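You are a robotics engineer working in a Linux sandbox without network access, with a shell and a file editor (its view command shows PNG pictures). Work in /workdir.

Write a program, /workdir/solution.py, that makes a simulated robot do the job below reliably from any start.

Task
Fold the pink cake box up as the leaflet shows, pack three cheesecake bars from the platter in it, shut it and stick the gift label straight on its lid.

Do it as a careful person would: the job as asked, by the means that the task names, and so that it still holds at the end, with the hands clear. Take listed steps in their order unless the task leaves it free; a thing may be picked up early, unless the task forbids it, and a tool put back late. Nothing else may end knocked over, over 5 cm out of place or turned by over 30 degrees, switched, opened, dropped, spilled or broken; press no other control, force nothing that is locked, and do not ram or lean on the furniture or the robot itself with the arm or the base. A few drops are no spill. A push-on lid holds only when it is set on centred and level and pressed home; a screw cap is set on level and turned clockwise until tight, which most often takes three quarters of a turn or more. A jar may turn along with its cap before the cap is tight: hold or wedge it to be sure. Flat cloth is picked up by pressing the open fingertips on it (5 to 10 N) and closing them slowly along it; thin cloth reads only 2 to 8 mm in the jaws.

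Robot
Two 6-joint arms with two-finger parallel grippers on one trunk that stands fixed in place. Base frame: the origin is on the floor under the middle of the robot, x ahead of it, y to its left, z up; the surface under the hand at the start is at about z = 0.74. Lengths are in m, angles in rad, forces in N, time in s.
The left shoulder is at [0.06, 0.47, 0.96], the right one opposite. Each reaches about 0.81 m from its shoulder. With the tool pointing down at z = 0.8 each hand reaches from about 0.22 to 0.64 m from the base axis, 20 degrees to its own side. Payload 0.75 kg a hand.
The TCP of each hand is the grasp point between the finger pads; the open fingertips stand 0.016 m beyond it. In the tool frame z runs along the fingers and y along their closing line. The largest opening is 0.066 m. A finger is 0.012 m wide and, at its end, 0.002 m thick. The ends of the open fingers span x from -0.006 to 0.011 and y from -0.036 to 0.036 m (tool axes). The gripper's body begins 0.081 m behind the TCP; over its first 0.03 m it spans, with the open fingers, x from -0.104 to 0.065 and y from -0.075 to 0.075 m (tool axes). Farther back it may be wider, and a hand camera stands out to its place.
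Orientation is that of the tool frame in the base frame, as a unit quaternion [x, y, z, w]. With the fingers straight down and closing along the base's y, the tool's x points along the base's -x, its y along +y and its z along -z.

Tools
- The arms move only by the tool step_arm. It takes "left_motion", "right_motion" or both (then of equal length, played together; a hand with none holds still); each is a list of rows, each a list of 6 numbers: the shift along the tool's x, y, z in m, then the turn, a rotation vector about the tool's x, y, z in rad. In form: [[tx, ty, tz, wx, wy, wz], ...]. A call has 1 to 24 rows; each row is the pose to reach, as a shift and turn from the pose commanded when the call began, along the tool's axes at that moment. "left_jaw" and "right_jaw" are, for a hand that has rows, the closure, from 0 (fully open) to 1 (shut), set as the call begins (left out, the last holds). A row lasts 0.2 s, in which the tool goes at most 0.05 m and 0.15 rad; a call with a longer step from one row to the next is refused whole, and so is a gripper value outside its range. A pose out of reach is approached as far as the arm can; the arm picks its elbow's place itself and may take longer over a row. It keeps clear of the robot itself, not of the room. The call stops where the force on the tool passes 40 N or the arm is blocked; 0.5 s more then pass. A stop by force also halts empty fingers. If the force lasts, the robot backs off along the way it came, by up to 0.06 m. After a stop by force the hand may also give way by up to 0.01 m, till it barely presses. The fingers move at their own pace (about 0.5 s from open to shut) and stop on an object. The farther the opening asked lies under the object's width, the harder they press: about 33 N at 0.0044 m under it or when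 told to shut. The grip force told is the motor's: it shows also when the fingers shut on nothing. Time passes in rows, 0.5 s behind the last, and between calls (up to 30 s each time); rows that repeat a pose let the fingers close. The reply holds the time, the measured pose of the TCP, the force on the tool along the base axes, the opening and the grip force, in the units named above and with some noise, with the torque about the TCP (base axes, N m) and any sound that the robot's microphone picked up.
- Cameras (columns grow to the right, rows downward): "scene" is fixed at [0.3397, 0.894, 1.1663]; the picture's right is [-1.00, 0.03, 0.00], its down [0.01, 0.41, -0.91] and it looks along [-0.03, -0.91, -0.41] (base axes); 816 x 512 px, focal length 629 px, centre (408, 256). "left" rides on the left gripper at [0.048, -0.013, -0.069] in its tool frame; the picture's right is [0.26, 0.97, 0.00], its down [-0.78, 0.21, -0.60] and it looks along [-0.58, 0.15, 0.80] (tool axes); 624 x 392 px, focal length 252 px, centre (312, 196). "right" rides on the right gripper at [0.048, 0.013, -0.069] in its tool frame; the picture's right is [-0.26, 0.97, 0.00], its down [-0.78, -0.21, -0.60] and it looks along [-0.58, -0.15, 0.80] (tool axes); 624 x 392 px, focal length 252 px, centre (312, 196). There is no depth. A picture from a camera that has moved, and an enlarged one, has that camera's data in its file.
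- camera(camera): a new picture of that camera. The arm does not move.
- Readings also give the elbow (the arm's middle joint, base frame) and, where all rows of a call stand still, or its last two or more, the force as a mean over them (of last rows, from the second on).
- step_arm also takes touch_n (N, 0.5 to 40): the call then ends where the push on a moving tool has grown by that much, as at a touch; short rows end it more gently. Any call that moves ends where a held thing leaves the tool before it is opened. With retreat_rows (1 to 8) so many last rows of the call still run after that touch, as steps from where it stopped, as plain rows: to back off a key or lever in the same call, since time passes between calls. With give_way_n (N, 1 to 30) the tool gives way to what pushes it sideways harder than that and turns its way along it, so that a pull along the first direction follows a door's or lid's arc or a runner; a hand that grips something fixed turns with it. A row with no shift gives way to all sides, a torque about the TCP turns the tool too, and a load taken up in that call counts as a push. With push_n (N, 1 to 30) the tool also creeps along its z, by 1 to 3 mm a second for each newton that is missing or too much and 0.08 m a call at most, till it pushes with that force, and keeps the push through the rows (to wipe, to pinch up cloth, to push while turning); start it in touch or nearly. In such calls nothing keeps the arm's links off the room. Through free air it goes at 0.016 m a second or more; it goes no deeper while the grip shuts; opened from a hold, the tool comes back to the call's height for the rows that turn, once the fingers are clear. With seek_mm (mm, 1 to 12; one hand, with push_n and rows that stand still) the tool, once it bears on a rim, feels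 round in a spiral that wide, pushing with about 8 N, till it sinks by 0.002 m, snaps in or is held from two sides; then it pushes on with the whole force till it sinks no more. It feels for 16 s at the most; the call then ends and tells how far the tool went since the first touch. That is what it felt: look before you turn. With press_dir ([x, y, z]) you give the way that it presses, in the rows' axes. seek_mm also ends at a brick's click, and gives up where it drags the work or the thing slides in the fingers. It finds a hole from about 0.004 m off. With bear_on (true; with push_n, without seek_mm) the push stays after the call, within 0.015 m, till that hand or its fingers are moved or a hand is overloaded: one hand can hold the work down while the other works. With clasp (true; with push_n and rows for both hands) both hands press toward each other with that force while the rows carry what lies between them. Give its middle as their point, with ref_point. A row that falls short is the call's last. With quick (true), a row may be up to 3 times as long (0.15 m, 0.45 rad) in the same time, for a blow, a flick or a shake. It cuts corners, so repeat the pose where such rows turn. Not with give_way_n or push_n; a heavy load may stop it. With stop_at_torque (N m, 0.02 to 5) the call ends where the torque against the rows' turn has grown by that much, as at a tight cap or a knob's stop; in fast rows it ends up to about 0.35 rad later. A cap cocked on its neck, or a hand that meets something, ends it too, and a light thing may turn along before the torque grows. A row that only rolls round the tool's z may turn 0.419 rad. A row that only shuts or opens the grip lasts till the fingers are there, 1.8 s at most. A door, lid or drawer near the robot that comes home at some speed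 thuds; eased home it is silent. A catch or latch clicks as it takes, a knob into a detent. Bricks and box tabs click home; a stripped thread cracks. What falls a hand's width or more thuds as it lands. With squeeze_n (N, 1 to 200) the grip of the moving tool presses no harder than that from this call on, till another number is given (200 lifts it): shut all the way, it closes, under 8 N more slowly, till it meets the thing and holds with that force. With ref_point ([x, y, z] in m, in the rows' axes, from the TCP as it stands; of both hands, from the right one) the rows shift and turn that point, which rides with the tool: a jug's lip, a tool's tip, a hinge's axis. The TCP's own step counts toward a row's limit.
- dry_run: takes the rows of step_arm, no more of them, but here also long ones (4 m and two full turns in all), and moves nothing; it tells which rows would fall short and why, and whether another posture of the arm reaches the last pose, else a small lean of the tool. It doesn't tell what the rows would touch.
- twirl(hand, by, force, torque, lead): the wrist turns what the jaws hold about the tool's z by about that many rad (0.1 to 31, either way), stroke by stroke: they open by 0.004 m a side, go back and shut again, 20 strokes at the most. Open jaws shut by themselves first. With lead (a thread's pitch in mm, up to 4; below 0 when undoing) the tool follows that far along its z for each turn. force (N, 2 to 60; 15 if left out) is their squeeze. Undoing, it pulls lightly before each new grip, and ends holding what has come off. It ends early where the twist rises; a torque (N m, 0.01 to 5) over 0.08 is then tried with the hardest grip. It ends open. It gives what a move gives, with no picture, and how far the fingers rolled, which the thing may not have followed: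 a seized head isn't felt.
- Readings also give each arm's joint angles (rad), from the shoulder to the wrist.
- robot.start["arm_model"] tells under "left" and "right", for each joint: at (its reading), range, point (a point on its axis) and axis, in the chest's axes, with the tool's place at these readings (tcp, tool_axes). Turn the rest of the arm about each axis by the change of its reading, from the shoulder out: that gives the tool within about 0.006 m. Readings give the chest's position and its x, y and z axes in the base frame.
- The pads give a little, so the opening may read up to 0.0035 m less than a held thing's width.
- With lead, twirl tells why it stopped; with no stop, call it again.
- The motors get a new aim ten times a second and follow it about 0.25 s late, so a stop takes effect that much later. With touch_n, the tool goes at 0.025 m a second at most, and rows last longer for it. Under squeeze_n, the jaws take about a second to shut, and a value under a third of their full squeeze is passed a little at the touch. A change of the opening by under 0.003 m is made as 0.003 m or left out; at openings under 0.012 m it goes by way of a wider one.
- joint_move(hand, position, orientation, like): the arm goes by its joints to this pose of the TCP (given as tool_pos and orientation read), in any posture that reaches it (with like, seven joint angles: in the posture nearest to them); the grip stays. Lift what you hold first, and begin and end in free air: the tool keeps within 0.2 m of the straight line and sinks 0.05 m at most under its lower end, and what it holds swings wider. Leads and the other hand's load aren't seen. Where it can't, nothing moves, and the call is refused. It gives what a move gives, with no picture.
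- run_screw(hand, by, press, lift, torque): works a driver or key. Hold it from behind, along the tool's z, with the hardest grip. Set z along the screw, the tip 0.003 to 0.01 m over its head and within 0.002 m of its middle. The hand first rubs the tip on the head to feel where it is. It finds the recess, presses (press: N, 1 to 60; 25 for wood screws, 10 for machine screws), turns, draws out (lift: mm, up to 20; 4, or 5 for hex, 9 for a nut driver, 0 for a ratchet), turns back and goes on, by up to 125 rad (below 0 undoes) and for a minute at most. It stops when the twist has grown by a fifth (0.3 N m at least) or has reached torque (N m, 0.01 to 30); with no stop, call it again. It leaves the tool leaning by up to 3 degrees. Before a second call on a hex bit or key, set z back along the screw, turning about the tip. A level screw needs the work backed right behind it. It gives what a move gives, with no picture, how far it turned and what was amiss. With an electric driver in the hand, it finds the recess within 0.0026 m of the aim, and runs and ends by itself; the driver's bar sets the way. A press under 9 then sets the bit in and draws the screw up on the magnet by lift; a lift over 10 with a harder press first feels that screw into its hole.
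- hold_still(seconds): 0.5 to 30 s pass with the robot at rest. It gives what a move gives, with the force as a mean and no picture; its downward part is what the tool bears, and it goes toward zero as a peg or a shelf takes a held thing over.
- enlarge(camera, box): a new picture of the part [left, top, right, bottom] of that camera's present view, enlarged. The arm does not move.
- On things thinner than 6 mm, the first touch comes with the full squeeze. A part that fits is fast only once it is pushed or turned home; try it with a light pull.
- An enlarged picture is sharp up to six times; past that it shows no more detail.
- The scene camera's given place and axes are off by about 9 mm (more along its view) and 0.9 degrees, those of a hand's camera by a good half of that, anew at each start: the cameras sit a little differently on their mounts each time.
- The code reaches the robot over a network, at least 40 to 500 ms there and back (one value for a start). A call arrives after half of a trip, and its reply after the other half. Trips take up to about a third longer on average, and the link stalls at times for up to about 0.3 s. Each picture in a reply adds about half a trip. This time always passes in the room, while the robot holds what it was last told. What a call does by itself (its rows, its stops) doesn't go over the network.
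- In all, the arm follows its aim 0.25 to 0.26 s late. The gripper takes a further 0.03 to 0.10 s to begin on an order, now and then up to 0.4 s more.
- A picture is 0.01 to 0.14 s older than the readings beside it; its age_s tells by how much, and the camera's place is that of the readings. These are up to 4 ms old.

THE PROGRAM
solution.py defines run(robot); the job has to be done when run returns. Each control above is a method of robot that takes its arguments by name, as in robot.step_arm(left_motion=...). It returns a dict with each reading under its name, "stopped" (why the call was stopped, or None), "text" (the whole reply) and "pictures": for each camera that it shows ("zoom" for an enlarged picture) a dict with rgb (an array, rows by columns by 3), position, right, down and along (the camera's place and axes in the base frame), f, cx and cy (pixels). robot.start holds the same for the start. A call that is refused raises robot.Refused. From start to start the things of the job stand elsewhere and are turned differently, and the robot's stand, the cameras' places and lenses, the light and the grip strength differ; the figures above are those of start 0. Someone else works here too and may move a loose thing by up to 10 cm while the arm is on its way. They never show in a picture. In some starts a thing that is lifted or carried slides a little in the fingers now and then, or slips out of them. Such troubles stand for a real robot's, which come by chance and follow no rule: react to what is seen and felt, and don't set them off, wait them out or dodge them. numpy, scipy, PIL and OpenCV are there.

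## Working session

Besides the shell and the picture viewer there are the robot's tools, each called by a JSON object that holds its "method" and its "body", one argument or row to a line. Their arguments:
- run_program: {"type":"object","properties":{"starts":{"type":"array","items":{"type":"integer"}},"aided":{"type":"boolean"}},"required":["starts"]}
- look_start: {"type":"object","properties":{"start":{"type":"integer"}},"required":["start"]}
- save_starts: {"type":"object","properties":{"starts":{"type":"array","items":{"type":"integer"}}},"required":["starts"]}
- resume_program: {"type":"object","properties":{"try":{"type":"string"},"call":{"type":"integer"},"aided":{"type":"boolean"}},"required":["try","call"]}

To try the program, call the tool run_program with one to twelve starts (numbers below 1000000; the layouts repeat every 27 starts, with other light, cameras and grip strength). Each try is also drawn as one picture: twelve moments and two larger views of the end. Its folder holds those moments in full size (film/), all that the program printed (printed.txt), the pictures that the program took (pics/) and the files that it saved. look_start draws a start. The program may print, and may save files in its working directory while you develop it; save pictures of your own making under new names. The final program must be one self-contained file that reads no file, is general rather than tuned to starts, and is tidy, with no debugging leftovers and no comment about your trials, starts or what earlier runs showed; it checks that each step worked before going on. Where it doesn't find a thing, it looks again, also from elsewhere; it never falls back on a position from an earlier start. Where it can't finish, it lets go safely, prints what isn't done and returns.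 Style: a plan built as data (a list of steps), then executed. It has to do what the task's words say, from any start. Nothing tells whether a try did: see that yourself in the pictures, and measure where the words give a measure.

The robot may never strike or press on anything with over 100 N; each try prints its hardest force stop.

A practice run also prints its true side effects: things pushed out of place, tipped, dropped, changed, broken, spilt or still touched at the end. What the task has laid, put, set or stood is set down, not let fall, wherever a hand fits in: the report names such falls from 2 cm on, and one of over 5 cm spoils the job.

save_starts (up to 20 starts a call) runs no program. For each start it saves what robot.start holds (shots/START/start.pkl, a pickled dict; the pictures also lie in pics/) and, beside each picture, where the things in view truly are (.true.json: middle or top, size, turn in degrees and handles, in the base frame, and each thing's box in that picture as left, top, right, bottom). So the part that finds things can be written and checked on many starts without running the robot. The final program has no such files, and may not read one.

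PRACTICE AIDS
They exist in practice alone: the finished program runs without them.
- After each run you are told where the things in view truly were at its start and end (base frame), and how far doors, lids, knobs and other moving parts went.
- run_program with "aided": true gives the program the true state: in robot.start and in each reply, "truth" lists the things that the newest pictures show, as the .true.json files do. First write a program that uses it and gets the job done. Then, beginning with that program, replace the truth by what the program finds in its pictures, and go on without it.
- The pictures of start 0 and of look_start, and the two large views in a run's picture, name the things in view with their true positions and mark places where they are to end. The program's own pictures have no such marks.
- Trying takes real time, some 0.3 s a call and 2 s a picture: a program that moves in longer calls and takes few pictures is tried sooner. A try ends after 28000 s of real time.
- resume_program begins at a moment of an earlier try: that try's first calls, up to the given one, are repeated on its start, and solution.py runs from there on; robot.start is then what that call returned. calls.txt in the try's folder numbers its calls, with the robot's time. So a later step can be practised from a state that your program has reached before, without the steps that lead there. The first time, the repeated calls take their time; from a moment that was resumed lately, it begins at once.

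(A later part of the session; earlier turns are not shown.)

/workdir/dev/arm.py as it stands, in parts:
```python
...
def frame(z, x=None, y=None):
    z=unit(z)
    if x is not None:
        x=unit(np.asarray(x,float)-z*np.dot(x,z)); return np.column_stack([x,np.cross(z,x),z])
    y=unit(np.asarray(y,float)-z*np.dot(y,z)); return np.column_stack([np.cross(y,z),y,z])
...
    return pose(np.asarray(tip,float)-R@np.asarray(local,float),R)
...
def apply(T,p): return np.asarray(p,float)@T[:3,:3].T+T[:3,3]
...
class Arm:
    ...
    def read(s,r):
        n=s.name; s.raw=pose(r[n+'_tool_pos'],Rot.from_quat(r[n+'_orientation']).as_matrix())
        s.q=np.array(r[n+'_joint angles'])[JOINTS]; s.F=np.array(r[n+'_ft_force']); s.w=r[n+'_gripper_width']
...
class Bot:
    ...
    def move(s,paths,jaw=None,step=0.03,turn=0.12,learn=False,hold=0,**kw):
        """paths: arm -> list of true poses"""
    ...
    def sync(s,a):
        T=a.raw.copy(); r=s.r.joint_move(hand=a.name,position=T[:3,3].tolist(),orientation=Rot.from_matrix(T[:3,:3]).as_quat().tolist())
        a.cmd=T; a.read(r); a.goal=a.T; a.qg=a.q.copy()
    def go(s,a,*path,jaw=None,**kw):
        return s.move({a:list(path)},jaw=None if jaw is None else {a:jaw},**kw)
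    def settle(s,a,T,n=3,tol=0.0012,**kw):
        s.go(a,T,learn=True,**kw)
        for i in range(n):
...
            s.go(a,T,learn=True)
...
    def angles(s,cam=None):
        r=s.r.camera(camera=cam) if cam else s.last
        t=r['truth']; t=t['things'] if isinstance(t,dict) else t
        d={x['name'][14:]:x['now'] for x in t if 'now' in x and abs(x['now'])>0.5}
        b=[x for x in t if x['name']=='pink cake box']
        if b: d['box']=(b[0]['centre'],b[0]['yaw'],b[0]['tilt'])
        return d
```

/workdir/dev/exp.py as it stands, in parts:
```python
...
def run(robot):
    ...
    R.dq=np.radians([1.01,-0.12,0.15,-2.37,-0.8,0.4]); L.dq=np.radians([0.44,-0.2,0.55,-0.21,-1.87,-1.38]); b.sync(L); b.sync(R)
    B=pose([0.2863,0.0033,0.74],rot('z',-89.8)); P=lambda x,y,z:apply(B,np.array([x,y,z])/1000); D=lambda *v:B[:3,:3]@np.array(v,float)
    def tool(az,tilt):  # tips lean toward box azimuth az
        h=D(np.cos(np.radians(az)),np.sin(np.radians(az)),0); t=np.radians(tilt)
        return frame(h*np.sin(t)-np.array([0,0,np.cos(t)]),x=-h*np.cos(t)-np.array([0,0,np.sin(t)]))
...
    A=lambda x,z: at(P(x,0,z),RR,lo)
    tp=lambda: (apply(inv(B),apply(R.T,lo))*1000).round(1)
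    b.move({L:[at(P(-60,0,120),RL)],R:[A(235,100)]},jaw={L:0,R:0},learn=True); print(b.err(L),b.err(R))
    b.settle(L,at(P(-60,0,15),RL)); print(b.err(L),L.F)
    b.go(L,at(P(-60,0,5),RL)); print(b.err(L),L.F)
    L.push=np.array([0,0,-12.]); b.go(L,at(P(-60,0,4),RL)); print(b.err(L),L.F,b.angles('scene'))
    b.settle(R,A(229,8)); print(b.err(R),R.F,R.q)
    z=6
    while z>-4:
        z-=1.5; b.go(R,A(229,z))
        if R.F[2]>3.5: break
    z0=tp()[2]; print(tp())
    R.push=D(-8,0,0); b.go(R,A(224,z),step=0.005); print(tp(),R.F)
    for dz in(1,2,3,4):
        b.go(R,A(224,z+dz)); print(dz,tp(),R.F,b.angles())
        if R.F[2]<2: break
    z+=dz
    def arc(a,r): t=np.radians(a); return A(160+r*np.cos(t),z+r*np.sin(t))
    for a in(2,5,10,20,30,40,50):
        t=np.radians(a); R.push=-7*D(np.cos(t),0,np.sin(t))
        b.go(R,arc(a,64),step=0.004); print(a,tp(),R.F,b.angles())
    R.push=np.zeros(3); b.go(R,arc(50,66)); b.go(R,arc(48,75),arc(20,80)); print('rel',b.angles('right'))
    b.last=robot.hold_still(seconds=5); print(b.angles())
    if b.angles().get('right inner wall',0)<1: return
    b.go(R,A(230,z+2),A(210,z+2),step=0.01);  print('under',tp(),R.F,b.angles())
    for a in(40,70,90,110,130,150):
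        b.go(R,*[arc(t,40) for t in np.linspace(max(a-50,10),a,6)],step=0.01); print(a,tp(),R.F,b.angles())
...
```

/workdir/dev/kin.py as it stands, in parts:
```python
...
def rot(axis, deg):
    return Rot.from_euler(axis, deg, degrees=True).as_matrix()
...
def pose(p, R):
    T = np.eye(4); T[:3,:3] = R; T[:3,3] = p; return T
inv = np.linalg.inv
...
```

```bash
cd /workdir; python3 - <<'EOF'
s=open('/workdir/dev/exp.py').read()
i=s.index("    for a in(2,5,10,20,30,40,50):")
s=s[:i]+'''    for a in(2,5,10,25,40,55):
        t=np.radians(a); R.push=-7*D(np.cos(t),0,np.sin(t))
        b.go(R,arc(a,64),step=0.004)
    R.push=np.zeros(3); b.go(R,arc(55,68),arc(20,85)); b.angles('right')
    def ang():
        d=b.angles(); return [d.get('right '+k,0) for k in('inner wall','wall top','outer wall')]
    print(ang())
    b.go(R,A(228,z+3),arc(10,60),arc(40,55),arc(60,50),step=0.008)
    for a,hold in((70,0),(90,0),(120,0),(120,10),(120,0),(150,0),(150,10),(170,0),(170,10),(178,0),(178,20)):
        r0=sum(ang()[:2]); b.go(R,*[arc(t,48) for t in np.linspace(max(r0-10,30),a,8)],step=0.02); x=ang(); F=R.F
        if hold: b.last=robot.hold_still(seconds=hold)
        b.go(R,*[arc(t,48) for t in np.linspace(a,a*0.5,5)],arc(a*0.4,75),step=0.02); y=ang(); b.last=robot.hold_still(seconds=5)
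        print(a,hold,x,F,'->',y,ang())
        b.go(R,arc(max(sum(y[:2])-20,15),75),arc(max(sum(y[:2])-10,30),52))
    b.go(R,A(240,60)); b.last=robot.hold_still(seconds=30); print(ang())
'''
s=s.replace("; print(b.err(L),L.F)","").replace("; print(b.err(L),b.err(R))","")
open('/workdir/dev/exp.py','w').write(s)
EOF
cat dev/kin.py dev/arm.py dev/exp.py > solution.py
```

```text
(no output)
```

{"method": "run_program", "body": {
  "starts": [5],
  "aided": true
}}

```text
start 5: the program ran to its end; ended at 243 s after 78 calls; force stops 0; side effects: cakebox is still touched; picture: runs/016_start5/film.png
truly, at the start (base frame, m): pink cake box middle [0.286, 0.003, 0.741], turned -90.0 degrees; cheesecake bar middle [0.465, 0.371, 0.758], turned 20.0 degrees; pink cake box inside top [0.29, 0.003, 0.743], turned -90.0 degrees; cheesecake bar middle [0.493, 0.299, 0.758], turned 25.0 degrees; cheesecake bar middle [0.436, 0.444, 0.758], turned 24.0 degrees; gift label middle [0.562, -0.331, 0.815], turned -124.0 degrees; platter middle [0.465, 0.371, 0.743], turned 22.0 degrees; pink cake box right outer wall middle [0.287, -0.122, 0.741], turned to -0.0 degrees (shut 90.0, open 0.0); pink cake box right wall top middle [0.287, -0.157, 0.741], turned to 0.0 degrees (shut 90.0, open 0.0); pink cake box right front ear middle [0.2, -0.112, 0.741], turned to -0.0 degrees (shut 90.0, open 0.0); pink cake box front wall middle [0.199, 0.003, 0.741], turned to -0.0 degrees (shut 90.0, open 0.0); pink cake box right back ear middle [0.373, -0.111, 0.741], turned to 0.0 degrees (shut 90.0, open 0.0); pink cake box back wall middle [0.374, 0.004, 0.741], turned to -0.0 degrees (shut 90.0, open 0.0); pink cake box right inner wall middle [0.287,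 -0.191, 0.741], turned to 0.0 degrees (shut 90.0, open 0.0); pink cake box right lid wing middle [0.462, -0.101, 0.741], turned to 0.0 degrees (shut 90.0, open 0.0); pink cake box left outer wall middle [0.286, 0.128, 0.741], turned to -0.0 degrees (shut 90.0, open 0.0)
truly, at the end (base frame, m): pink cake box middle [0.288, 0.003, 0.741], turned -89.0 degrees; cheesecake bar middle [0.465, 0.371, 0.758], turned 20.0 degrees; cheesecake bar middle [0.493, 0.299, 0.758], turned 25.0 degrees; cheesecake bar middle [0.436, 0.444, 0.758], turned 24.0 degrees; gift label middle [0.562, -0.331, 0.815], turned -124.0 degrees; pink cake box left outer wall middle [0.286, 0.128, 0.742], turned to 0.0 degrees (shut 90.0, open 0.0); pink cake box right inner wall middle [0.291, -0.191, 0.742], turned to -0.6 degrees (shut 90.0, open 0.0); pink cake box right wall top middle [0.29, -0.157, 0.742], turned to -0.6 degrees (shut 90.0, open 0.0); pink cake box left back ear middle [0.373, 0.119, 0.741], turned to 0.0 degrees (shut 90.0, open 0.0); pink cake box left front ear middle [0.2, 0.117, 0.742], turned to 0.0 degrees (shut 90.0, open 0.0); pink cake box back wall middle [0.376, 0.005, 0.742], turned to -0.0 degrees (shut 90.0, open 0.0); pink cake box front wall middle [0.2, 0.002, 0.742], turned to 0.1 degrees (shut 90.0, open 0.0); pink cake box right outer wall middle [0.29, -0.122, 0.742], turned to 0.6 degrees (shut 90.0, open 0.0); pink cake box left inner wall middle [0.285, 0.197, 0.742], turned to -0.0 degrees (shut 90.0, open 0.0); pink cake box right back ear middle [0.376, -0.11, 0.742], turned to -0.0 degrees (shut 90.0, open 0.0); pink cake box right front ear middle [0.203, -0.113, 0.742], turned to -0.0 degrees (shut 90.0, open 0.0)
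truly, parts that move: pink cake box right outer wall turns from 90 (shut) to 0 (open) degrees: -0 at the start, -0 to 1.6 on the way, 0.6 at the end; pink cake box right wall top turns from 90 (shut) to 0 (open) degrees: 0 at the start, -0.7 to 11.6 on the way, -0.6 at the end; pink cake box right front ear turns from 90 (shut) to 0 (open) degrees: -0 at the start, -0 to -0 on the way, -0 at the end; pink cake box front wall turns from 90 (shut) to 0 (open) degrees: -0 at the start, -0 to 0.1 on the way, 0.1 at the end; pink cake box right back ear turns from 90 (shut) to 0 (open) degrees: 0 at the start, 0 to 0 on the way, -0 at the end; pink cake box back wall turns from 90 (shut) to 0 (open) degrees: -0 at the start, -0 to -0 on the way, -0 at the end; pink cake box right inner wall turns from 90 (shut) to 0 (open) degrees: 0 at the start, -0.7 to 11.5 on the way, -0.6 at the end; pink cake box right lid wing turns from 90 (shut) to 0 (open) degrees: 0 at the start, 0 to 0 on the way, 0 at the end
[ 1.7 -1.4  1.9] [-1.   1.4 16. ] {'box': ([0.286, 0.003, 0.741], -90.0, 0)}
[-2.6 -2.1 -2.8] [-0.6 -1.8  1.7] [0.784 0.387 2.18  0.325 0.485 0.539]
[230.8  -1.4   1.1]
[224.3   1.1   1.7] [ -1.4 -10.9   0.5]
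1 [224.    1.6   2.2] [ -0.7 -10.3  -1.4] {'box': ([0.287, 0.004, 0.741], -90.0, 0)}
[-0.7, -0.7, 0.7]
70 0 [-0.7, -0.7, 0.7] [-0.1 -2.3  0.1] -> [-0.7, -0.7, 0.7] [-0.7, -0.7, 0.7]
90 0 [-0.7, -0.7, 0.7] [-1.5 -2.4  1.5] -> [-0.7, -0.7, 0.7] [-0.7, -0.7, 0.7]
120 0 [-0.7, -0.7, 0.7] [-1.  -2.   0.1] -> [-0.7, -0.7, 0.7] [-0.7, -0.7, 0.7]
120 10 [-0.7, -0.7, 0.7] [-1.6 -1.9  0.7] -> [-0.7, -0.7, 0.7] [-0.7, -0.7, 0.7]
120 0 [-0.7, -0.7, 0.7] [-0.8 -2.3  0.2] -> [-0.7, -0.7, 0.7] [-0.7, -0.7, 0.7]
150 0 [-0.7, -0.7, 0.7] [-1.1 -2.1  0.7] -> [-0.7, -0.7, 0.7] [-0.6, -0.7, 0.7]
150 10 [-0.6, -0.6, 0.6] [-1.1 -2.1  1. ] -> [-0.6, -0.6, 0.6] [-0.6, -0.6, 0.6]
170 0 [-0.6, -0.6, 0.6] [-0.7 -2.1 -0.3] -> [-0.6, -0.6, 0.6] [-0.6, -0.6, 0.6]
170 10 [-0.6, -0.6, 0.6] [ 0.3 -2.2  1.1] -> [-0.6, -0.6, 0.6] [-0.6, -0.6, 0.6]
178 0 [-0.6, -0.6, 0.6] [-0.7 -2.4  0.6] -> [-0.6, -0.6, 0.6] [-0.6, -0.6, 0.6]
178 20 [-0.6, -0.6, 0.6] [-1.1 -2.8  0.8] -> [-0.6, -0.6, 0.6] [-0.6, -0.6, 0.6]
[-0.6, -0.6, 0.6]
```

```bash
cd /workdir; cat > dev/exp.py <<'EOF'
import pickle
np.set_printoptions(suppress=True)
def run(robot):
    b=Bot(robot); L,R=b.L,b.R
    R.dq=np.radians([1.01,-0.12,0.15,-2.37,-0.8,0.4]); L.dq=np.radians([0.44,-0.2,0.55,-0.21,-1.87,-1.38]); b.sync(L); b.sync(R)
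    B=pose([0.2863,0.0033,0.74],rot('z',-89.8)); P=lambda x,y,z:apply(B,np.array([x,y,z])/1000); D=lambda *v:B[:3,:3]@np.array(v,float)
    def tool(az,tilt):  # tips lean toward box azimuth az
        h=D(np.cos(np.radians(az)),np.sin(np.radians(az)),0); t=np.radians(tilt)
        return frame(h*np.sin(t)-np.array([0,0,np.cos(t)]),x=-h*np.cos(t)-np.array([0,0,np.sin(t)]))
    def ang():
        d=b.angles(); return [d.get('right '+k,0) for k in('inner wall','wall top','outer wall')]
    RL=tool(0,15); RR=frame(D(-0.18,0,-1),y=D(-1,0,0)); lo=(0.004,-0.033,0.016)
    A=lambda x,z: at(P(x,0,z),RR,lo)
    tp=lambda: (apply(inv(B),apply(R.T,lo))*1000).round(1)
    b.move({L:[at(P(-60,0,120),RL)],R:[A(235,100)]},jaw={L:0,R:0},learn=True)
    b.settle(L,at(P(-60,0,15),RL)); b.go(L,at(P(-60,0,5),RL))
    L.push=np.array([0,0,-18.]); b.go(L,at(P(-60,0,4),RL)); b.angles('scene')
    for lean,push,step,top in [(10,7,.004,28),(10,10,.004,28),(10,10,.012,28),(3,10,.004,28),(3,7,.012,28),(3,13,.008,28),(20,10,.004,28),(10,13,.004,28),(10,5,.004,28),(6,10,.006,58)]:
        c,yaw,_=b.angles()['box']; B=pose([c[0],c[1],0.74],rot('z',yaw))
        RR=frame(D(-np.tan(np.radians(lean)),0,-1),y=D(-1,0,0))
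        b.go(R,A(230,25)); b.go(R,A(230,8),learn=True); z=6
        while z>-6:
            z-=2; b.go(R,A(230,z))
            if R.F[2]>4: break
        z0=tp()[2]
        R.push=D(-push,0,0); b.go(R,A(224,z),step=0.005); out=[z0]
        for i in range(6):
            if tp()[0]<226.5 and R.F[2]<6: break
            z+=0.7; b.go(R,A(224,z))
        out+=[i,tp(),R.F]
        def arc(a,r): t=np.radians(a); return A(160+r*np.cos(t),z+r*np.sin(t))
        t=np.radians(top/2); R.push=-push*D(np.cos(t),0,np.sin(t))
        b.go(R,*[arc(a,64) for a in np.linspace(4,top,7)],step=step); an=ang()
        h=63*np.sin(np.radians(an[2]))+7*np.sin(np.radians(sum(an[1:])))+61.5*np.sin(np.radians(sum(an)))
        print(lean,push,step,out,'->',tp(),R.F,an,'slip %.1f'%(tp()[2]-z0-h))
        b.last=robot.hold_still(seconds=4); print('     ',ang())
        if top>30: break
        R.push=np.zeros(3); b.go(R,arc(20,75),A(235,25))
    R.push=np.zeros(3); b.go(R,arc(58,68),arc(20,85)); b.angles('right')
    print(ang())
    if ang()[0]<3: return
    b.go(R,A(228,z+3),arc(10,60),arc(40,55),arc(60,50),step=0.008)
    for a,hold in((70,0),(90,0),(120,0),(120,10),(120,0),(150,0),(150,10),(170,0),(170,10),(178,0),(178,20)):
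        r0=sum(ang()[:2]); b.go(R,*[arc(t,48) for t in np.linspace(max(r0-10,30),a,8)],step=0.02); x=ang(); F=R.F
        if hold: b.last=robot.hold_still(seconds=hold)
        b.go(R,*[arc(t,48) for t in np.linspace(a,a*0.5,5)],arc(a*0.4,75),step=0.02); y=ang(); b.last=robot.hold_still(seconds=3)
        print(a,hold,x,F,'->',y,ang())
        b.go(R,arc(max(sum(y[:2])-20,15),75),arc(max(sum(y[:2])-10,30),52))
    b.go(R,A(240,60)); b.last=robot.hold_still(seconds=30); print(ang())
EOF
cat dev/kin.py dev/arm.py dev/exp.py > solution.py
```

```text
(no output)
```

{"method": "run_program", "body": {
  "starts": [5],
  "aided": true
}}

```text
start 5: the program ran to its end; ended at 345 s after 152 calls; force stops 0; side effects: cakebox is still touched; picture: runs/017_start5/film.png
truly, at the start (base frame, m): pink cake box middle [0.286, 0.003, 0.741], turned -90.0 degrees; cheesecake bar middle [0.465, 0.371, 0.758], turned 20.0 degrees; pink cake box inside top [0.29, 0.003, 0.743], turned -90.0 degrees; cheesecake bar middle [0.493, 0.299, 0.758], turned 25.0 degrees; cheesecake bar middle [0.436, 0.444, 0.758], turned 24.0 degrees; gift label middle [0.562, -0.331, 0.815], turned -124.0 degrees; platter middle [0.465, 0.371, 0.743], turned 22.0 degrees; pink cake box right outer wall middle [0.287, -0.122, 0.741], turned to -0.0 degrees (shut 90.0, open 0.0); pink cake box right wall top middle [0.287, -0.157, 0.741], turned to 0.0 degrees (shut 90.0, open 0.0); pink cake box right front ear middle [0.2, -0.112, 0.741], turned to -0.0 degrees (shut 90.0, open 0.0); pink cake box front wall middle [0.199, 0.003, 0.741], turned to -0.0 degrees (shut 90.0, open 0.0); pink cake box right back ear middle [0.373, -0.111, 0.741], turned to 0.0 degrees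 (shut 90.0, open 0.0); pink cake box back wall middle [0.374, 0.004, 0.741], turned to -0.0 degrees (shut 90.0, open 0.0); pink cake box right inner wall middle [0.287, -0.191, 0.741], turned to 0.0 degrees (shut 90.0, open 0.0); pink cake box right lid wing middle [0.462, -0.101, 0.741], turned to 0.0 degrees (shut 90.0, open 0.0); pink cake box left outer wall middle [0.286, 0.128, 0.741], turned to -0.0 degrees (shut 90.0, open 0.0)
truly, at the end (base frame, m): pink cake box middle [0.288, 0.005, 0.741], turned -90.0 degrees; cheesecake bar middle [0.465, 0.371, 0.758], turned 20.0 degrees; cheesecake bar middle [0.493, 0.299, 0.758], turned 25.0 degrees; cheesecake bar middle [0.436, 0.444, 0.758], turned 24.0 degrees; gift label middle [0.562, -0.331, 0.815], turned -124.0 degrees; pink cake box left outer wall middle [0.287, 0.13, 0.742], turned to 0.1 degrees (shut 90.0, open 0.0); pink cake box right inner wall middle [0.289, -0.15, 0.773], turned to 92.4 degrees (shut 90.0, open 0.0); pink cake box right wall top middle [0.289, -0.154, 0.742], turned to 12.6 degrees (shut 90.0, open 0.0); pink cake box left back ear middle [0.374, 0.121, 0.742], turned to 0.0 degrees (shut 90.0, open 0.0); pink cake box left front ear middle [0.2, 0.12, 0.742], turned to 0.0 degrees (shut 90.0, open 0.0); pink cake box back wall middle [0.376, 0.006, 0.742], turned to 0.0 degrees (shut 90.0, open 0.0); pink cake box front wall middle [0.2, 0.005, 0.742], turned to 0.1 degrees (shut 90.0, open 0.0); pink cake box right outer wall middle [0.289, -0.12, 0.742], turned to -0.0 degrees (shut 90.0, open 0.0); pink cake box left inner wall middle [0.286, 0.199, 0.742], turned to -0.0 degrees (shut 90.0, open 0.0); pink cake box right back ear middle [0.375, -0.109, 0.742], turned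 to 0.0 degrees (shut 90.0, open 0.0); pink cake box right front ear middle [0.202, -0.11, 0.742], turned to 0.0 degrees (shut 90.0, open 0.0)
truly, parts that move: pink cake box right outer wall turns from 90 (shut) to 0 (open) degrees: -0 at the start, -0 to 5.5 on the way, -0 at the end; pink cake box right wall top turns from 90 (shut) to 0 (open) degrees: 0 at the start, -0.4 to 26 on the way, 12.6 at the end; pink cake box right front ear turns from 90 (shut) to 0 (open) degrees: -0 at the start, -0 to -0 on the way, 0 at the end; pink cake box front wall turns from 90 (shut) to 0 (open) degrees: -0 at the start, -0 to 0.1 on the way, 0.1 at the end; pink cake box right back ear turns from 90 (shut) to 0 (open) degrees: 0 at the start, 0 to 0 on the way, 0 at the end; pink cake box back wall turns from 90 (shut) to 0 (open) degrees: -0 at the start, -0 to -0 on the way, 0 at the end; pink cake box right inner wall turns from 90 (shut) to 0 (open) degrees: 0 at the start, -0.4 to 154.4 on the way, 92.4 at the end; pink cake box right lid wing turns from 90 (shut) to 0 (open) degrees: 0 at the start, 0 to 0 on the way, 0 at the end
5, 13.0, 0]
10 10 0.004 [np.float64(0.9), 0, array([223.7,  -1.3,   1.4]), array([  1.4, -12.8,   2.5])] -> [217.3  -1.4  30.7] [ 0.1 -9.4  1.7] [13.7, 13.3, 0] slip 0.3
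      [14.6, 13.8, 0]
10 10 0.012 [np.float64(0.8), 1, array([224.5,   0.5,   1.3]), array([ -1.2, -11.3,   0.1])] -> [217.9   0.3  30.4] [-0.6 -9.9  1. ] [13.8, 13.1, 0] slip 0.2
      [14.8, 13.6, 0]
3 10 0.004 [np.float64(0.8), 0, array([224.2,  -1.3,   1.4]), array([ -3.2, -12.4,   3.3])] -> [218.6  -1.2  28.2] [ -0.9 -10.5   1.5] [12.7, 12.0, 0] slip 0.2
      [13.9, 12.6, 0]
3 7 0.012 [np.float64(0.4), 1, array([224.8,   1.4,   1.1]), array([ -1.3, -12. ,   1.4])] -> [218.7   1.   29.4] [ 0.5 -8.2 -0.3] [13.5, 13.4, 0] slip -0.4
      [14.2, 13.8, 0]
3 13 0.008 [np.float64(0.6), 0, array([224.6,  -0.6,   0.8]), array([ -1.4, -13.9,   1.1])] -> [218.4  -0.7  29.4] [ -0.2 -10.9   2.5] [13.8, 12.9, 0] slip -0.4
      [14.7, 13.1, 0]
20 10 0.004 [np.float64(1.2), 0, array([224.5,  -0.5,   2. ]), array([ -3.4, -12.7,   4.3])] -> [205.1  -3.1  36.2] [-0.6  0.1 -1.2] [0, 0, 0] slip 35.0
      [0, 0, 0]
10 13 0.004 [np.float64(0.7), 0, array([223.9,   0.4,   1.7]), array([ -1.5, -15. ,   3.7])] -> [217.7   0.5  30.2] [ -1.  -13.5   2.2] [14.1, 12.4, 0] slip 0.6
      [15.0, 12.6, 0]
10 5 0.004 [np.float64(0.8), 0, array([224.9,  -0.1,   1.1]), array([-1.8, -8.8,  5.4])] -> [220.5   0.1  27.3] [-0.6 -7.7  0. ] [10.6, 10.4, 1.7] slip -0.6
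      [13.1, 12.5, 0]
6 10 0.006 [np.float64(0.8), 1, array([224.6,   0.3,   0.8]), array([ -1.4, -12.3,   1.2])] -> [186.5  -3.   54.2] [ 0.3 -2.2 -0.8] [52.7, 12.5, 3.1] slip -9.0
      [54.8, 12.5, 3.6]
[28.4, 0.8, 0]
70 0 [60.7, 10.7, 1.6] [-0.4 -3.4  1.1] -> [30.9, 1.3, 0.8] [30.9, 1.3, 0.8]
90 0 [75.9, 11.4, 4.0] [-1.3 -4.3  1.5] -> [36.6, 1.3, 0.7] [36.6, 1.3, 0.7]
120 0 [115.6, 11.0, 5.5] [-1.  -3.6  1.3] -> [57.9, 1.4, 0.9] [57.9, 1.4, 0.8]
120 10 [117.5, 8.7, 3.1] [-1.8 -3.2  0.9] -> [70.0, 1.4, 0.9] [70.0, 1.4, 0.9]
120 0 [118.5, 7.0, 2.4] [-2.8 -4.3  2.2] -> [70.0, 1.4, 0] [70.0, 1.4, 0]
150 0 [148.5, 8.2, 1.9] [-1.8 -3.2  1.7] -> [77.4, 1.4, 0] [77.4, 1.4, 0]
150 10 [149.0, 7.3, 1.8] [-1.7 -3.3  1.9] -> [89.6, 1.4, 0] [89.6, 1.4, 0]
170 0 [154.4, 21.8, 0] [-0.7 -4.2  3.1] -> [90.9, 7.7, 0] [90.9, 7.7, 0]
170 10 [154.3, 22.0, 0] [-1.4 -3.7  3.8] -> [92.4, 10.7, 0] [92.4, 10.7, 0]
178 0 [154.1, 25.8, 0] [-2.4 -9.  12.3] -> [92.4, 11.4, 0] [92.4, 11.4, 0]
178 20 [154.1, 25.9, 0] [ -4.6 -10.5  16.1] -> [92.4, 12.6, 0] [92.4, 12.6, 0]
[92.4, 12.6, 0]
```

```bash
cd /workdir; head -22 runs/017_start5/printed.txt | sed 's/np.float64//g; s/array//g' | cut -c1-200
```

```text
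10 7 0.004 [(0.8), 0, ([224.1,  -1.2,   1.5]), ([ -1.4, -11.5,   5.3])] -> [218.3  -1.   29.3] [-1.5 -8.4 -0.8] [12.8, 12.7, 0] slip 0.5
      [13.5, 13.0, 0]
10 10 0.004 [(0.9), 0, ([223.7,  -1.3,   1.4]), ([  1.4, -12.8,   2.5])] -> [217.3  -1.4  30.7] [ 0.1 -9.4  1.7] [13.7, 13.3, 0] slip 0.3
      [14.6, 13.8, 0]
10 10 0.012 [(0.8), 1, ([224.5,   0.5,   1.3]), ([ -1.2, -11.3,   0.1])] -> [217.9   0.3  30.4] [-0.6 -9.9  1. ] [13.8, 13.1, 0] slip 0.2
      [14.8, 13.6, 0]
3 10 0.004 [(0.8), 0, ([224.2,  -1.3,   1.4]), ([ -3.2, -12.4,   3.3])] -> [218.6  -1.2  28.2] [ -0.9 -10.5   1.5] [12.7, 12.0, 0] slip 0.2
      [13.9, 12.6, 0]
3 7 0.012 [(0.4), 1, ([224.8,   1.4,   1.1]), ([ -1.3, -12. ,   1.4])] -> [218.7   1.   29.4] [ 0.5 -8.2 -0.3] [13.5, 13.4, 0] slip -0.4
      [14.2, 13.8, 0]
3 13 0.008 [(0.6), 0, ([224.6,  -0.6,   0.8]), ([ -1.4, -13.9,   1.1])] -> [218.4  -0.7  29.4] [ -0.2 -10.9   2.5] [13.8, 12.9, 0] slip -0.4
      [14.7, 13.1, 0]
20 10 0.004 [(1.2), 0, ([224.5,  -0.5,   2. ]), ([ -3.4, -12.7,   4.3])] -> [205.1  -3.1  36.2] [-0.6  0.1 -1.2] [0, 0, 0] slip 35.0
      [0, 0, 0]
10 13 0.004 [(0.7), 0, ([223.9,   0.4,   1.7]), ([ -1.5, -15. ,   3.7])] -> [217.7   0.5  30.2] [ -1.  -13.5   2.2] [14.1, 12.4, 0] slip 0.6
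      [15.0, 12.6, 0]
10 5 0.004 [(0.8), 0, ([224.9,  -0.1,   1.1]), ([-1.8, -8.8,  5.4])] -> [220.5   0.1  27.3] [-0.6 -7.7  0. ] [10.6, 10.4, 1.7] slip -0.6
      [13.1, 12.5, 0]
6 10 0.006 [(0.8), 1, ([224.6,   0.3,   0.8]), ([ -1.4, -12.3,   1.2])] -> [186.5  -3.   54.2] [ 0.3 -2.2 -0.8] [52.7, 12.5, 3.1] slip -9.0
      [54.8, 12.5, 3.6]
[28.4, 0.8, 0]
70 0 [60.7, 10.7, 1.6] [-0.4 -3.4  1.1] -> [30.9, 1.3, 0.8] [30.9, 1.3, 0.8]
```

```bash
cd /workdir && ls && ls dev && cat dev/kin.py dev/arm.py
```

```text
dev
lay.py
mont.py
pics
runs
shots
solution.py
start0
arm.py
ba.py
cal.py
exp.py
exp1.py
fr.py
fr2.py
fr3.py
fr4.py
fr5.py
kin.py
outl.py
plot.py
rect.py
import numpy as np
from scipy.spatial.transform import Rotation as Rot

def rot(axis, deg):
    return Rot.from_euler(axis, deg, degrees=True).as_matrix()
def rv(v):
    return Rot.from_rotvec(v).as_matrix()
def unrv(R):
    return Rot.from_matrix(R).as_rotvec()
def pose(p, R):
    T = np.eye(4); T[:3,:3] = R; T[:3,3] = p; return T
inv = np.linalg.inv

class Chain:
    def __init__(s, model, chest):
        idx = [0,1,3,4,5,6]
        s.at = np.array(model['at'])[idx]; s.pt = np.array(model['point'])[idx] + chest; s.ax = np.array(model['axis'])[idx]
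        s.ax /= np.linalg.norm(s.ax,axis=1)[:,None]
        s.range = np.array(model['range'])[idx]
        s.T0 = pose(np.array(model['tcp']) + chest, Rot.from_matrix(np.array(model['tool_axes']).T).as_matrix())
    def fk(s, q, full=False):
        T = np.eye(4); pts=[]; axs=[]
        for p, a, d in zip(s.pt, s.ax, q - s.at):
            pts.append(T[:3,:3]@p+T[:3,3]); axs.append(T[:3,:3]@a)
            R = rv(a*d); T = T @ pose(p - R@p, R)
        T = T @ s.T0
        return (T,np.array(pts),np.array(axs)) if full else T
    def jac(s,q):
        T,p,a=s.fk(q,True)
        return T,np.vstack([np.cross(a,T[:3,3]-p).T,a.T])
    def ik(s,T,q):
        q=q.copy()
        for i in range(40):
            F,J=s.jac(q); e=np.r_[T[:3,3]-F[:3,3],unrv(T[:3,:3]@F[:3,:3].T)]
            if np.abs(e).max()<1e-5: break
            d=np.linalg.solve(J.T@J+1e-5*np.eye(6),J.T@e); d*=min(1,0.4/np.abs(d).max())
            q=np.clip(q+d,s.range[:,0],s.range[:,1])
        return q,np.linalg.norm(e[:3])+0.1*np.linalg.norm(e[3:])

JOINTS=[0,1,3,4,5,6]
TIP=np.array([0.004,0,0.016])
STIFF=np.array([80,250,220,70,103,12.])
def unit(v): v=np.asarray(v,float); return v/np.linalg.norm(v)
def frame(z, x=None, y=None):
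    z=unit(z)
    if x is not None:
        x=unit(np.asarray(x,float)-z*np.dot(x,z)); return np.column_stack([x,np.cross(z,x),z])
    y=unit(np.asarray(y,float)-z*np.dot(y,z)); return np.column_stack([np.cross(y,z),y,z])
def at(tip,R,local=TIP):
    return pose(np.asarray(tip,float)-R@np.asarray(local,float),R)
def blend(A,B,t):
    return pose(A[:3,3]+t*(B[:3,3]-A[:3,3]),A[:3,:3]@rv(t*unrv(A[:3,:3].T@B[:3,:3])))
def apply(T,p): return np.asarray(p,float)@T[:3,:3].T+T[:3,3]
LOG=[]
class Arm:
    def __init__(s,name,st):
        s.name=name; s.ch=Chain(st['arm_model'][name],np.array(st['chest position']))
        s.dq=np.zeros(6); s.read(st); s.cmd=s.raw.copy(); s.dir=np.zeros(6); s.goal=s.T.copy(); s.qg=s.q.copy()
        s.dead=np.radians([.3,.62,.4,.12,.1,.3]); s.bias=np.zeros(6); s.push=np.zeros(3)
    def read(s,r):
        n=s.name; s.raw=pose(r[n+'_tool_pos'],Rot.from_quat(r[n+'_orientation']).as_matrix())
        s.q=np.array(r[n+'_joint angles'])[JOINTS]; s.F=np.array(r[n+'_ft_force']); s.w=r[n+'_gripper_width']
    @property
    def T(s): return s.ch.fk(s.q+s.dq)@inv(s.ch.fk(s.q))@s.raw
    @property
    def tip(s): return apply(s.T,TIP)
    def plan(s,path):
        q=s.qg; rows=[]; d=s.dir.copy(); ref=s.q.copy()
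        for T in path:
            qt,e=s.ch.ik(T,q+s.dq); qn=qt-s.dq
            if e>1e-3: print('UNREACH',s.name,T[:3,3].round(3),round(e,4),qt.round(2))
            d=np.clip(d+(qn-q)/np.radians(0.15),-1,1); q=qn
            F,J=s.ch.jac(q); Jt=J[:3]+np.cross(J[3:].T,F[:3,:3]@TIP).T
            sag=np.array([0,1.8*J[2,1],1.5*J[2,2],0,0,0])*np.pi/180
            rows.append(s.ch.fk(q+d*s.dead+s.bias+sag+Jt.T@s.push/STIFF))
        return rows,q,d
class Bot:
    def __init__(s,robot):
        s.r=robot; s.L=Arm('left',robot.start); s.R=Arm('right',robot.start); s.arms={'left':s.L,'right':s.R}; s.last=robot.start
    def move(s,paths,jaw=None,step=0.03,turn=0.12,learn=False,hold=0,**kw):
        """paths: arm -> list of true poses"""
        n=len(next(iter(paths.values()))); dense={a:[] for a in paths}
        for k in range(n):
            seg={a:((p[k-1] if k else a.goal),p[k]) for a,p in paths.items()}
            m=max(max(np.linalg.norm(B[:3,3]-A[:3,3])/step,np.linalg.norm(unrv(A[:3,:3].T@B[:3,:3]))/turn) for A,B in seg.values())
            m=max(1,int(np.ceil(m-1e-6)))
            for a,(A,B) in seg.items(): dense[a]+=[blend(A,B,(i+1)/m) for i in range(m)]
        for a in dense: dense[a]+=[dense[a][-1]]*hold
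        N=len(next(iter(dense.values())))
        for i in range(0,N,24):
            args=dict(kw); plans={}
            for a,p in dense.items():
                rows,q,d=plans[a]=a.plan(p[i:i+24]); rel=[inv(a.cmd)@T for T in rows]
                args[a.name+'_motion']=[[float(x) for x in np.r_[T[:3,3],unrv(T[:3,:3])]] for T in rel]
                if jaw and a in jaw: args[a.name+'_jaw']=float(jaw[a])
            r=s.last=s.r.step_arm(**args)
            for a in s.arms.values(): a.read(r)
            for a,(rows,q,d) in plans.items():
                a.cmd=rows[-1]; a.goal=dense[a][i:i+24][-1]; a.qg=q; a.dir=d
                LOG.append((a.name,a.ch.ik(a.cmd,q)[0],a.q.copy(),d.copy(),learn,a.F.copy()))
                if learn: a.bias+=0.7*(q-a.q)
            if r['stopped']:
                print('STOPPED',r['stopped'])
                for a in plans: a.cmd=a.raw.copy(); a.goal=a.T; a.qg=a.q.copy()
                break
            snd=[l for l in r['text'].split('\n') if 'sound' in l or 'click' in l or 'heard' in l]
            if snd: print(snd)
        return r
    def sync(s,a):
        T=a.raw.copy(); r=s.r.joint_move(hand=a.name,position=T[:3,3].tolist(),orientation=Rot.from_matrix(T[:3,:3]).as_quat().tolist())
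        a.cmd=T; a.read(r); a.goal=a.T; a.qg=a.q.copy()
    def go(s,a,*path,jaw=None,**kw):
        return s.move({a:list(path)},jaw=None if jaw is None else {a:jaw},**kw)
    def settle(s,a,T,n=3,tol=0.0012,**kw):
        s.go(a,T,learn=True,**kw)
        for i in range(n):
            if np.linalg.norm(a.tip-apply(T,TIP))<tol: break
            s.go(a,T,learn=True)
    def err(s,a): return ((a.tip-apply(a.goal,TIP))*1000).round(1)
    def angles(s,cam=None):
        r=s.r.camera(camera=cam) if cam else s.last
        t=r['truth']; t=t['things'] if isinstance(t,dict) else t
        d={x['name'][14:]:x['now'] for x in t if 'now' in x and abs(x['now'])>0.5}
        b=[x for x in t if x['name']=='pink cake box']
        if b: d['box']=(b[0]['centre'],b[0]['yaw'],b[0]['tilt'])
        return d
```

```bash
cd /workdir && cat dev/exp.py && cat lay.py && python3 lay.py && nproc && free -g
```

```text
import pickle
np.set_printoptions(suppress=True)
def run(robot):
    b=Bot(robot); L,R=b.L,b.R
    R.dq=np.radians([1.01,-0.12,0.15,-2.37,-0.8,0.4]); L.dq=np.radians([0.44,-0.2,0.55,-0.21,-1.87,-1.38]); b.sync(L); b.sync(R)
    B=pose([0.2863,0.0033,0.74],rot('z',-89.8)); P=lambda x,y,z:apply(B,np.array([x,y,z])/1000); D=lambda *v:B[:3,:3]@np.array(v,float)
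    def tool(az,tilt):  # tips lean toward box azimuth az
        h=D(np.cos(np.radians(az)),np.sin(np.radians(az)),0); t=np.radians(tilt)
        return frame(h*np.sin(t)-np.array([0,0,np.cos(t)]),x=-h*np.cos(t)-np.array([0,0,np.sin(t)]))
    def ang():
        d=b.angles(); return [d.get('right '+k,0) for k in('inner wall','wall top','outer wall')]
    RL=tool(0,15); RR=frame(D(-0.18,0,-1),y=D(-1,0,0)); lo=(0.004,-0.033,0.016)
    A=lambda x,z: at(P(x,0,z),RR,lo)
    tp=lambda: (apply(inv(B),apply(R.T,lo))*1000).round(1)
    b.move({L:[at(P(-60,0,120),RL)],R:[A(235,100)]},jaw={L:0,R:0},learn=True)
    b.settle(L,at(P(-60,0,15),RL)); b.go(L,at(P(-60,0,5),RL))
    L.push=np.array([0,0,-18.]); b.go(L,at(P(-60,0,4),RL)); b.angles('scene')
    for lean,push,step,top in [(10,7,.004,28),(10,10,.004,28),(10,10,.012,28),(3,10,.004,28),(3,7,.012,28),(3,13,.008,28),(20,10,.004,28),(10,13,.004,28),(10,5,.004,28),(6,10,.006,58)]:
        c,yaw,_=b.angles()['box']; B=pose([c[0],c[1],0.74],rot('z',yaw))
        RR=frame(D(-np.tan(np.radians(lean)),0,-1),y=D(-1,0,0))
        b.go(R,A(230,25)); b.go(R,A(230,8),learn=True); z=6
        while z>-6:
            z-=2; b.go(R,A(230,z))
            if R.F[2]>4: break
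        z0=tp()[2]
        R.push=D(-push,0,0); b.go(R,A(224,z),step=0.005); out=[z0]
        for i in range(6):
            if tp()[0]<226.5 and R.F[2]<6: break
            z+=0.7; b.go(R,A(224,z))
        out+=[i,tp(),R.F]
        def arc(a,r): t=np.radians(a); return A(160+r*np.cos(t),z+r*np.sin(t))
        t=np.radians(top/2); R.push=-push*D(np.cos(t),0,np.sin(t))
        b.go(R,*[arc(a,64) for a in np.linspace(4,top,7)],step=step); an=ang()
        h=63*np.sin(np.radians(an[2]))+7*np.sin(np.radians(sum(an[1:])))+61.5*np.sin(np.radians(sum(an)))
        print(lean,push,step,out,'->',tp(),R.F,an,'slip %.1f'%(tp()[2]-z0-h))
        b.last=robot.hold_still(seconds=4); print('     ',ang())
        if top>30: break
        R.push=np.zeros(3); b.go(R,arc(20,75),A(235,25))
    R.push=np.zeros(3); b.go(R,arc(58,68),arc(20,85)); b.angles('right')
    print(ang())
    if ang()[0]<3: return
    b.go(R,A(228,z+3),arc(10,60),arc(40,55),arc(60,50),step=0.008)
    for a,hold in((70,0),(90,0),(120,0),(120,10),(120,0),(150,0),(150,10),(170,0),(170,10),(178,0),(178,20)):
        r0=sum(ang()[:2]); b.go(R,*[arc(t,48) for t in np.linspace(max(r0-10,30),a,8)],step=0.02); x=ang(); F=R.F
        if hold: b.last=robot.hold_still(seconds=hold)
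        b.go(R,*[arc(t,48) for t in np.linspace(a,a*0.5,5)],arc(a*0.4,75),step=0.02); y=ang(); b.last=robot.hold_still(seconds=3)
        print(a,hold,x,F,'->',y,ang())
        b.go(R,arc(max(sum(y[:2])-20,15),75),arc(max(sum(y[:2])-10,30),52))
    b.go(R,A(240,60)); b.last=robot.hold_still(seconds=30); print(ang())
import json,glob,sys,pickle
for s in sorted(int(p.split('/')[1]) for p in glob.glob('shots/*')):
    T={}
    bars=[]
    for c in ['scene','left','right']:
        for t in json.load(open(f'shots/{s}/pics/000_{c}.true.json'))['things']:
            if t['name']=='cheesecake bar':
                if t['centre'] not in [b['centre'] for b in bars]: bars.append(t)
            else: T[t['name']]=t
    st=pickle.load(open(f'shots/{s}/start.pkl','rb'))
    def f(n):
        t=T.get(n)
        return '-' if t is None else f"{t['centre']} {t['yaw']:.0f}"
    print(s,'box',f('pink cake box'),T['pink cake box']['size'],'lab',f('gift label'),'plat',f('platter'),len(bars),bars[0]['size'],[round(b['yaw']) for b in bars], 'cam',st['pictures']['scene']['position'])
0 box [0.252, -0.017, 0.741] -99 [0.186, 0.113, 0.003] lab [0.427, -0.271, 0.815] -99 plat [0.346, 0.375, 0.743] 55 3 [0.086, 0.04, 0.025] [53, 57, 58] cam [0.3397 0.894  1.1663]
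1 box [0.31, 0.004, 0.741] -55 [0.186, 0.113, 0.003] lab [0.458, -0.262, 0.815] -83 plat - 3 [0.086, 0.04, 0.025] [85, 89, 90] cam [ 0.2198 -0.8383  1.0539]
2 box [0.498, 0.003, 0.741] 109 [0.186, 0.113, 0.003] lab [0.426, -0.362, 0.815] -67 plat [0.336, 0.481, 0.743] -48 3 [0.086, 0.04, 0.025] [-50, -45, -46] cam [ 0.0236 -0.9653  1.255 ]
3 box [0.36, -0.051, 0.741] -117 [0.186, 0.113, 0.003] lab [0.426, -0.352, 0.815] -114 plat - 3 [0.086, 0.04, 0.025] [162, 163, 158] cam [ 0.3602 -0.8333  1.2424]
4 box [0.392, 0.091, 0.741] 64 [0.186, 0.113, 0.003] lab [0.482, -0.27, 0.815] -87 plat - 3 [0.086, 0.04, 0.025] [158, 153, 157] cam [0.2332 1.0245 1.1138]
5 box [0.286, 0.003, 0.741] -90 [0.186, 0.113, 0.003] lab [0.562, -0.331, 0.815] -124 plat [0.465, 0.371, 0.743] 22 3 [0.086, 0.04, 0.025] [20, 25, 24] cam [ 0.2682 -0.8257  1.163 ]
6 box [0.353, 0.017, 0.741] -44 [0.186, 0.113, 0.003] lab [0.418, -0.374, 0.815] -85 plat - 3 [0.086, 0.04, 0.025] [-65, -69, -64] cam [0.0851 0.8775 1.2299]
7 box [0.34, 0.064, 0.741] -84 [0.186, 0.113, 0.003] lab [0.612, -0.272, 0.815] -119 plat [0.552, 0.357, 0.743] 112 3 [0.086, 0.04, 0.025] [114, 115, 110] cam [ 0.1483 -0.7972  1.1386]
8 box [0.379, -0.01, 0.741] -59 [0.186, 0.113, 0.003] lab [0.535, -0.344, 0.815] -87 plat - 3 [0.086, 0.04, 0.025] [118, 117, 113] cam [0.298  0.9221 1.2295]
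9 box [0.336, 0.188, 0.741] -120 [0.186, 0.113, 0.003] lab [0.431, -0.289, 0.815] -83 plat - 3 [0.086, 0.04, 0.025] [154, 153, 149] cam [0.0836 1.0441 1.0977]
10 box [0.451, -0.049, 0.741] 138 [0.186, 0.113, 0.003] lab [0.288, -0.389, 0.815] -75 plat - 3 [0.086, 0.04, 0.025] [138, 137, 133] cam [ 0.2527 -0.8989  1.2329]
11 box [0.348, -0.013, 0.741] -92 [0.186, 0.113, 0.003] lab [0.408, -0.407, 0.815] -116 plat - 3 [0.086, 0.04, 0.025] [18, 19, 14] cam [0.1202 0.937  1.132 ]
12 box [0.359, 0.029, 0.741] -119 [0.186, 0.113, 0.003] lab [0.554, -0.309, 0.815] -93 plat [0.341, 0.388, 0.743] 10 3 [0.086, 0.04, 0.025] [13, 8, 12] cam [0.2194 0.9654 1.1558]
13 box [0.28, 0.074, 0.741] -80 [0.186, 0.113, 0.003] lab [0.454, -0.274, 0.815] -124 plat [0.412, 0.368, 0.743] -50 3 [0.086, 0.04, 0.025] [-47, -52, -48] cam [ 0.2916 -0.7796  1.2125]
2
               total        used        free      shared  buff/cache   available
Mem:               3           0           3           0           0           3
Swap:              0           0           0
```

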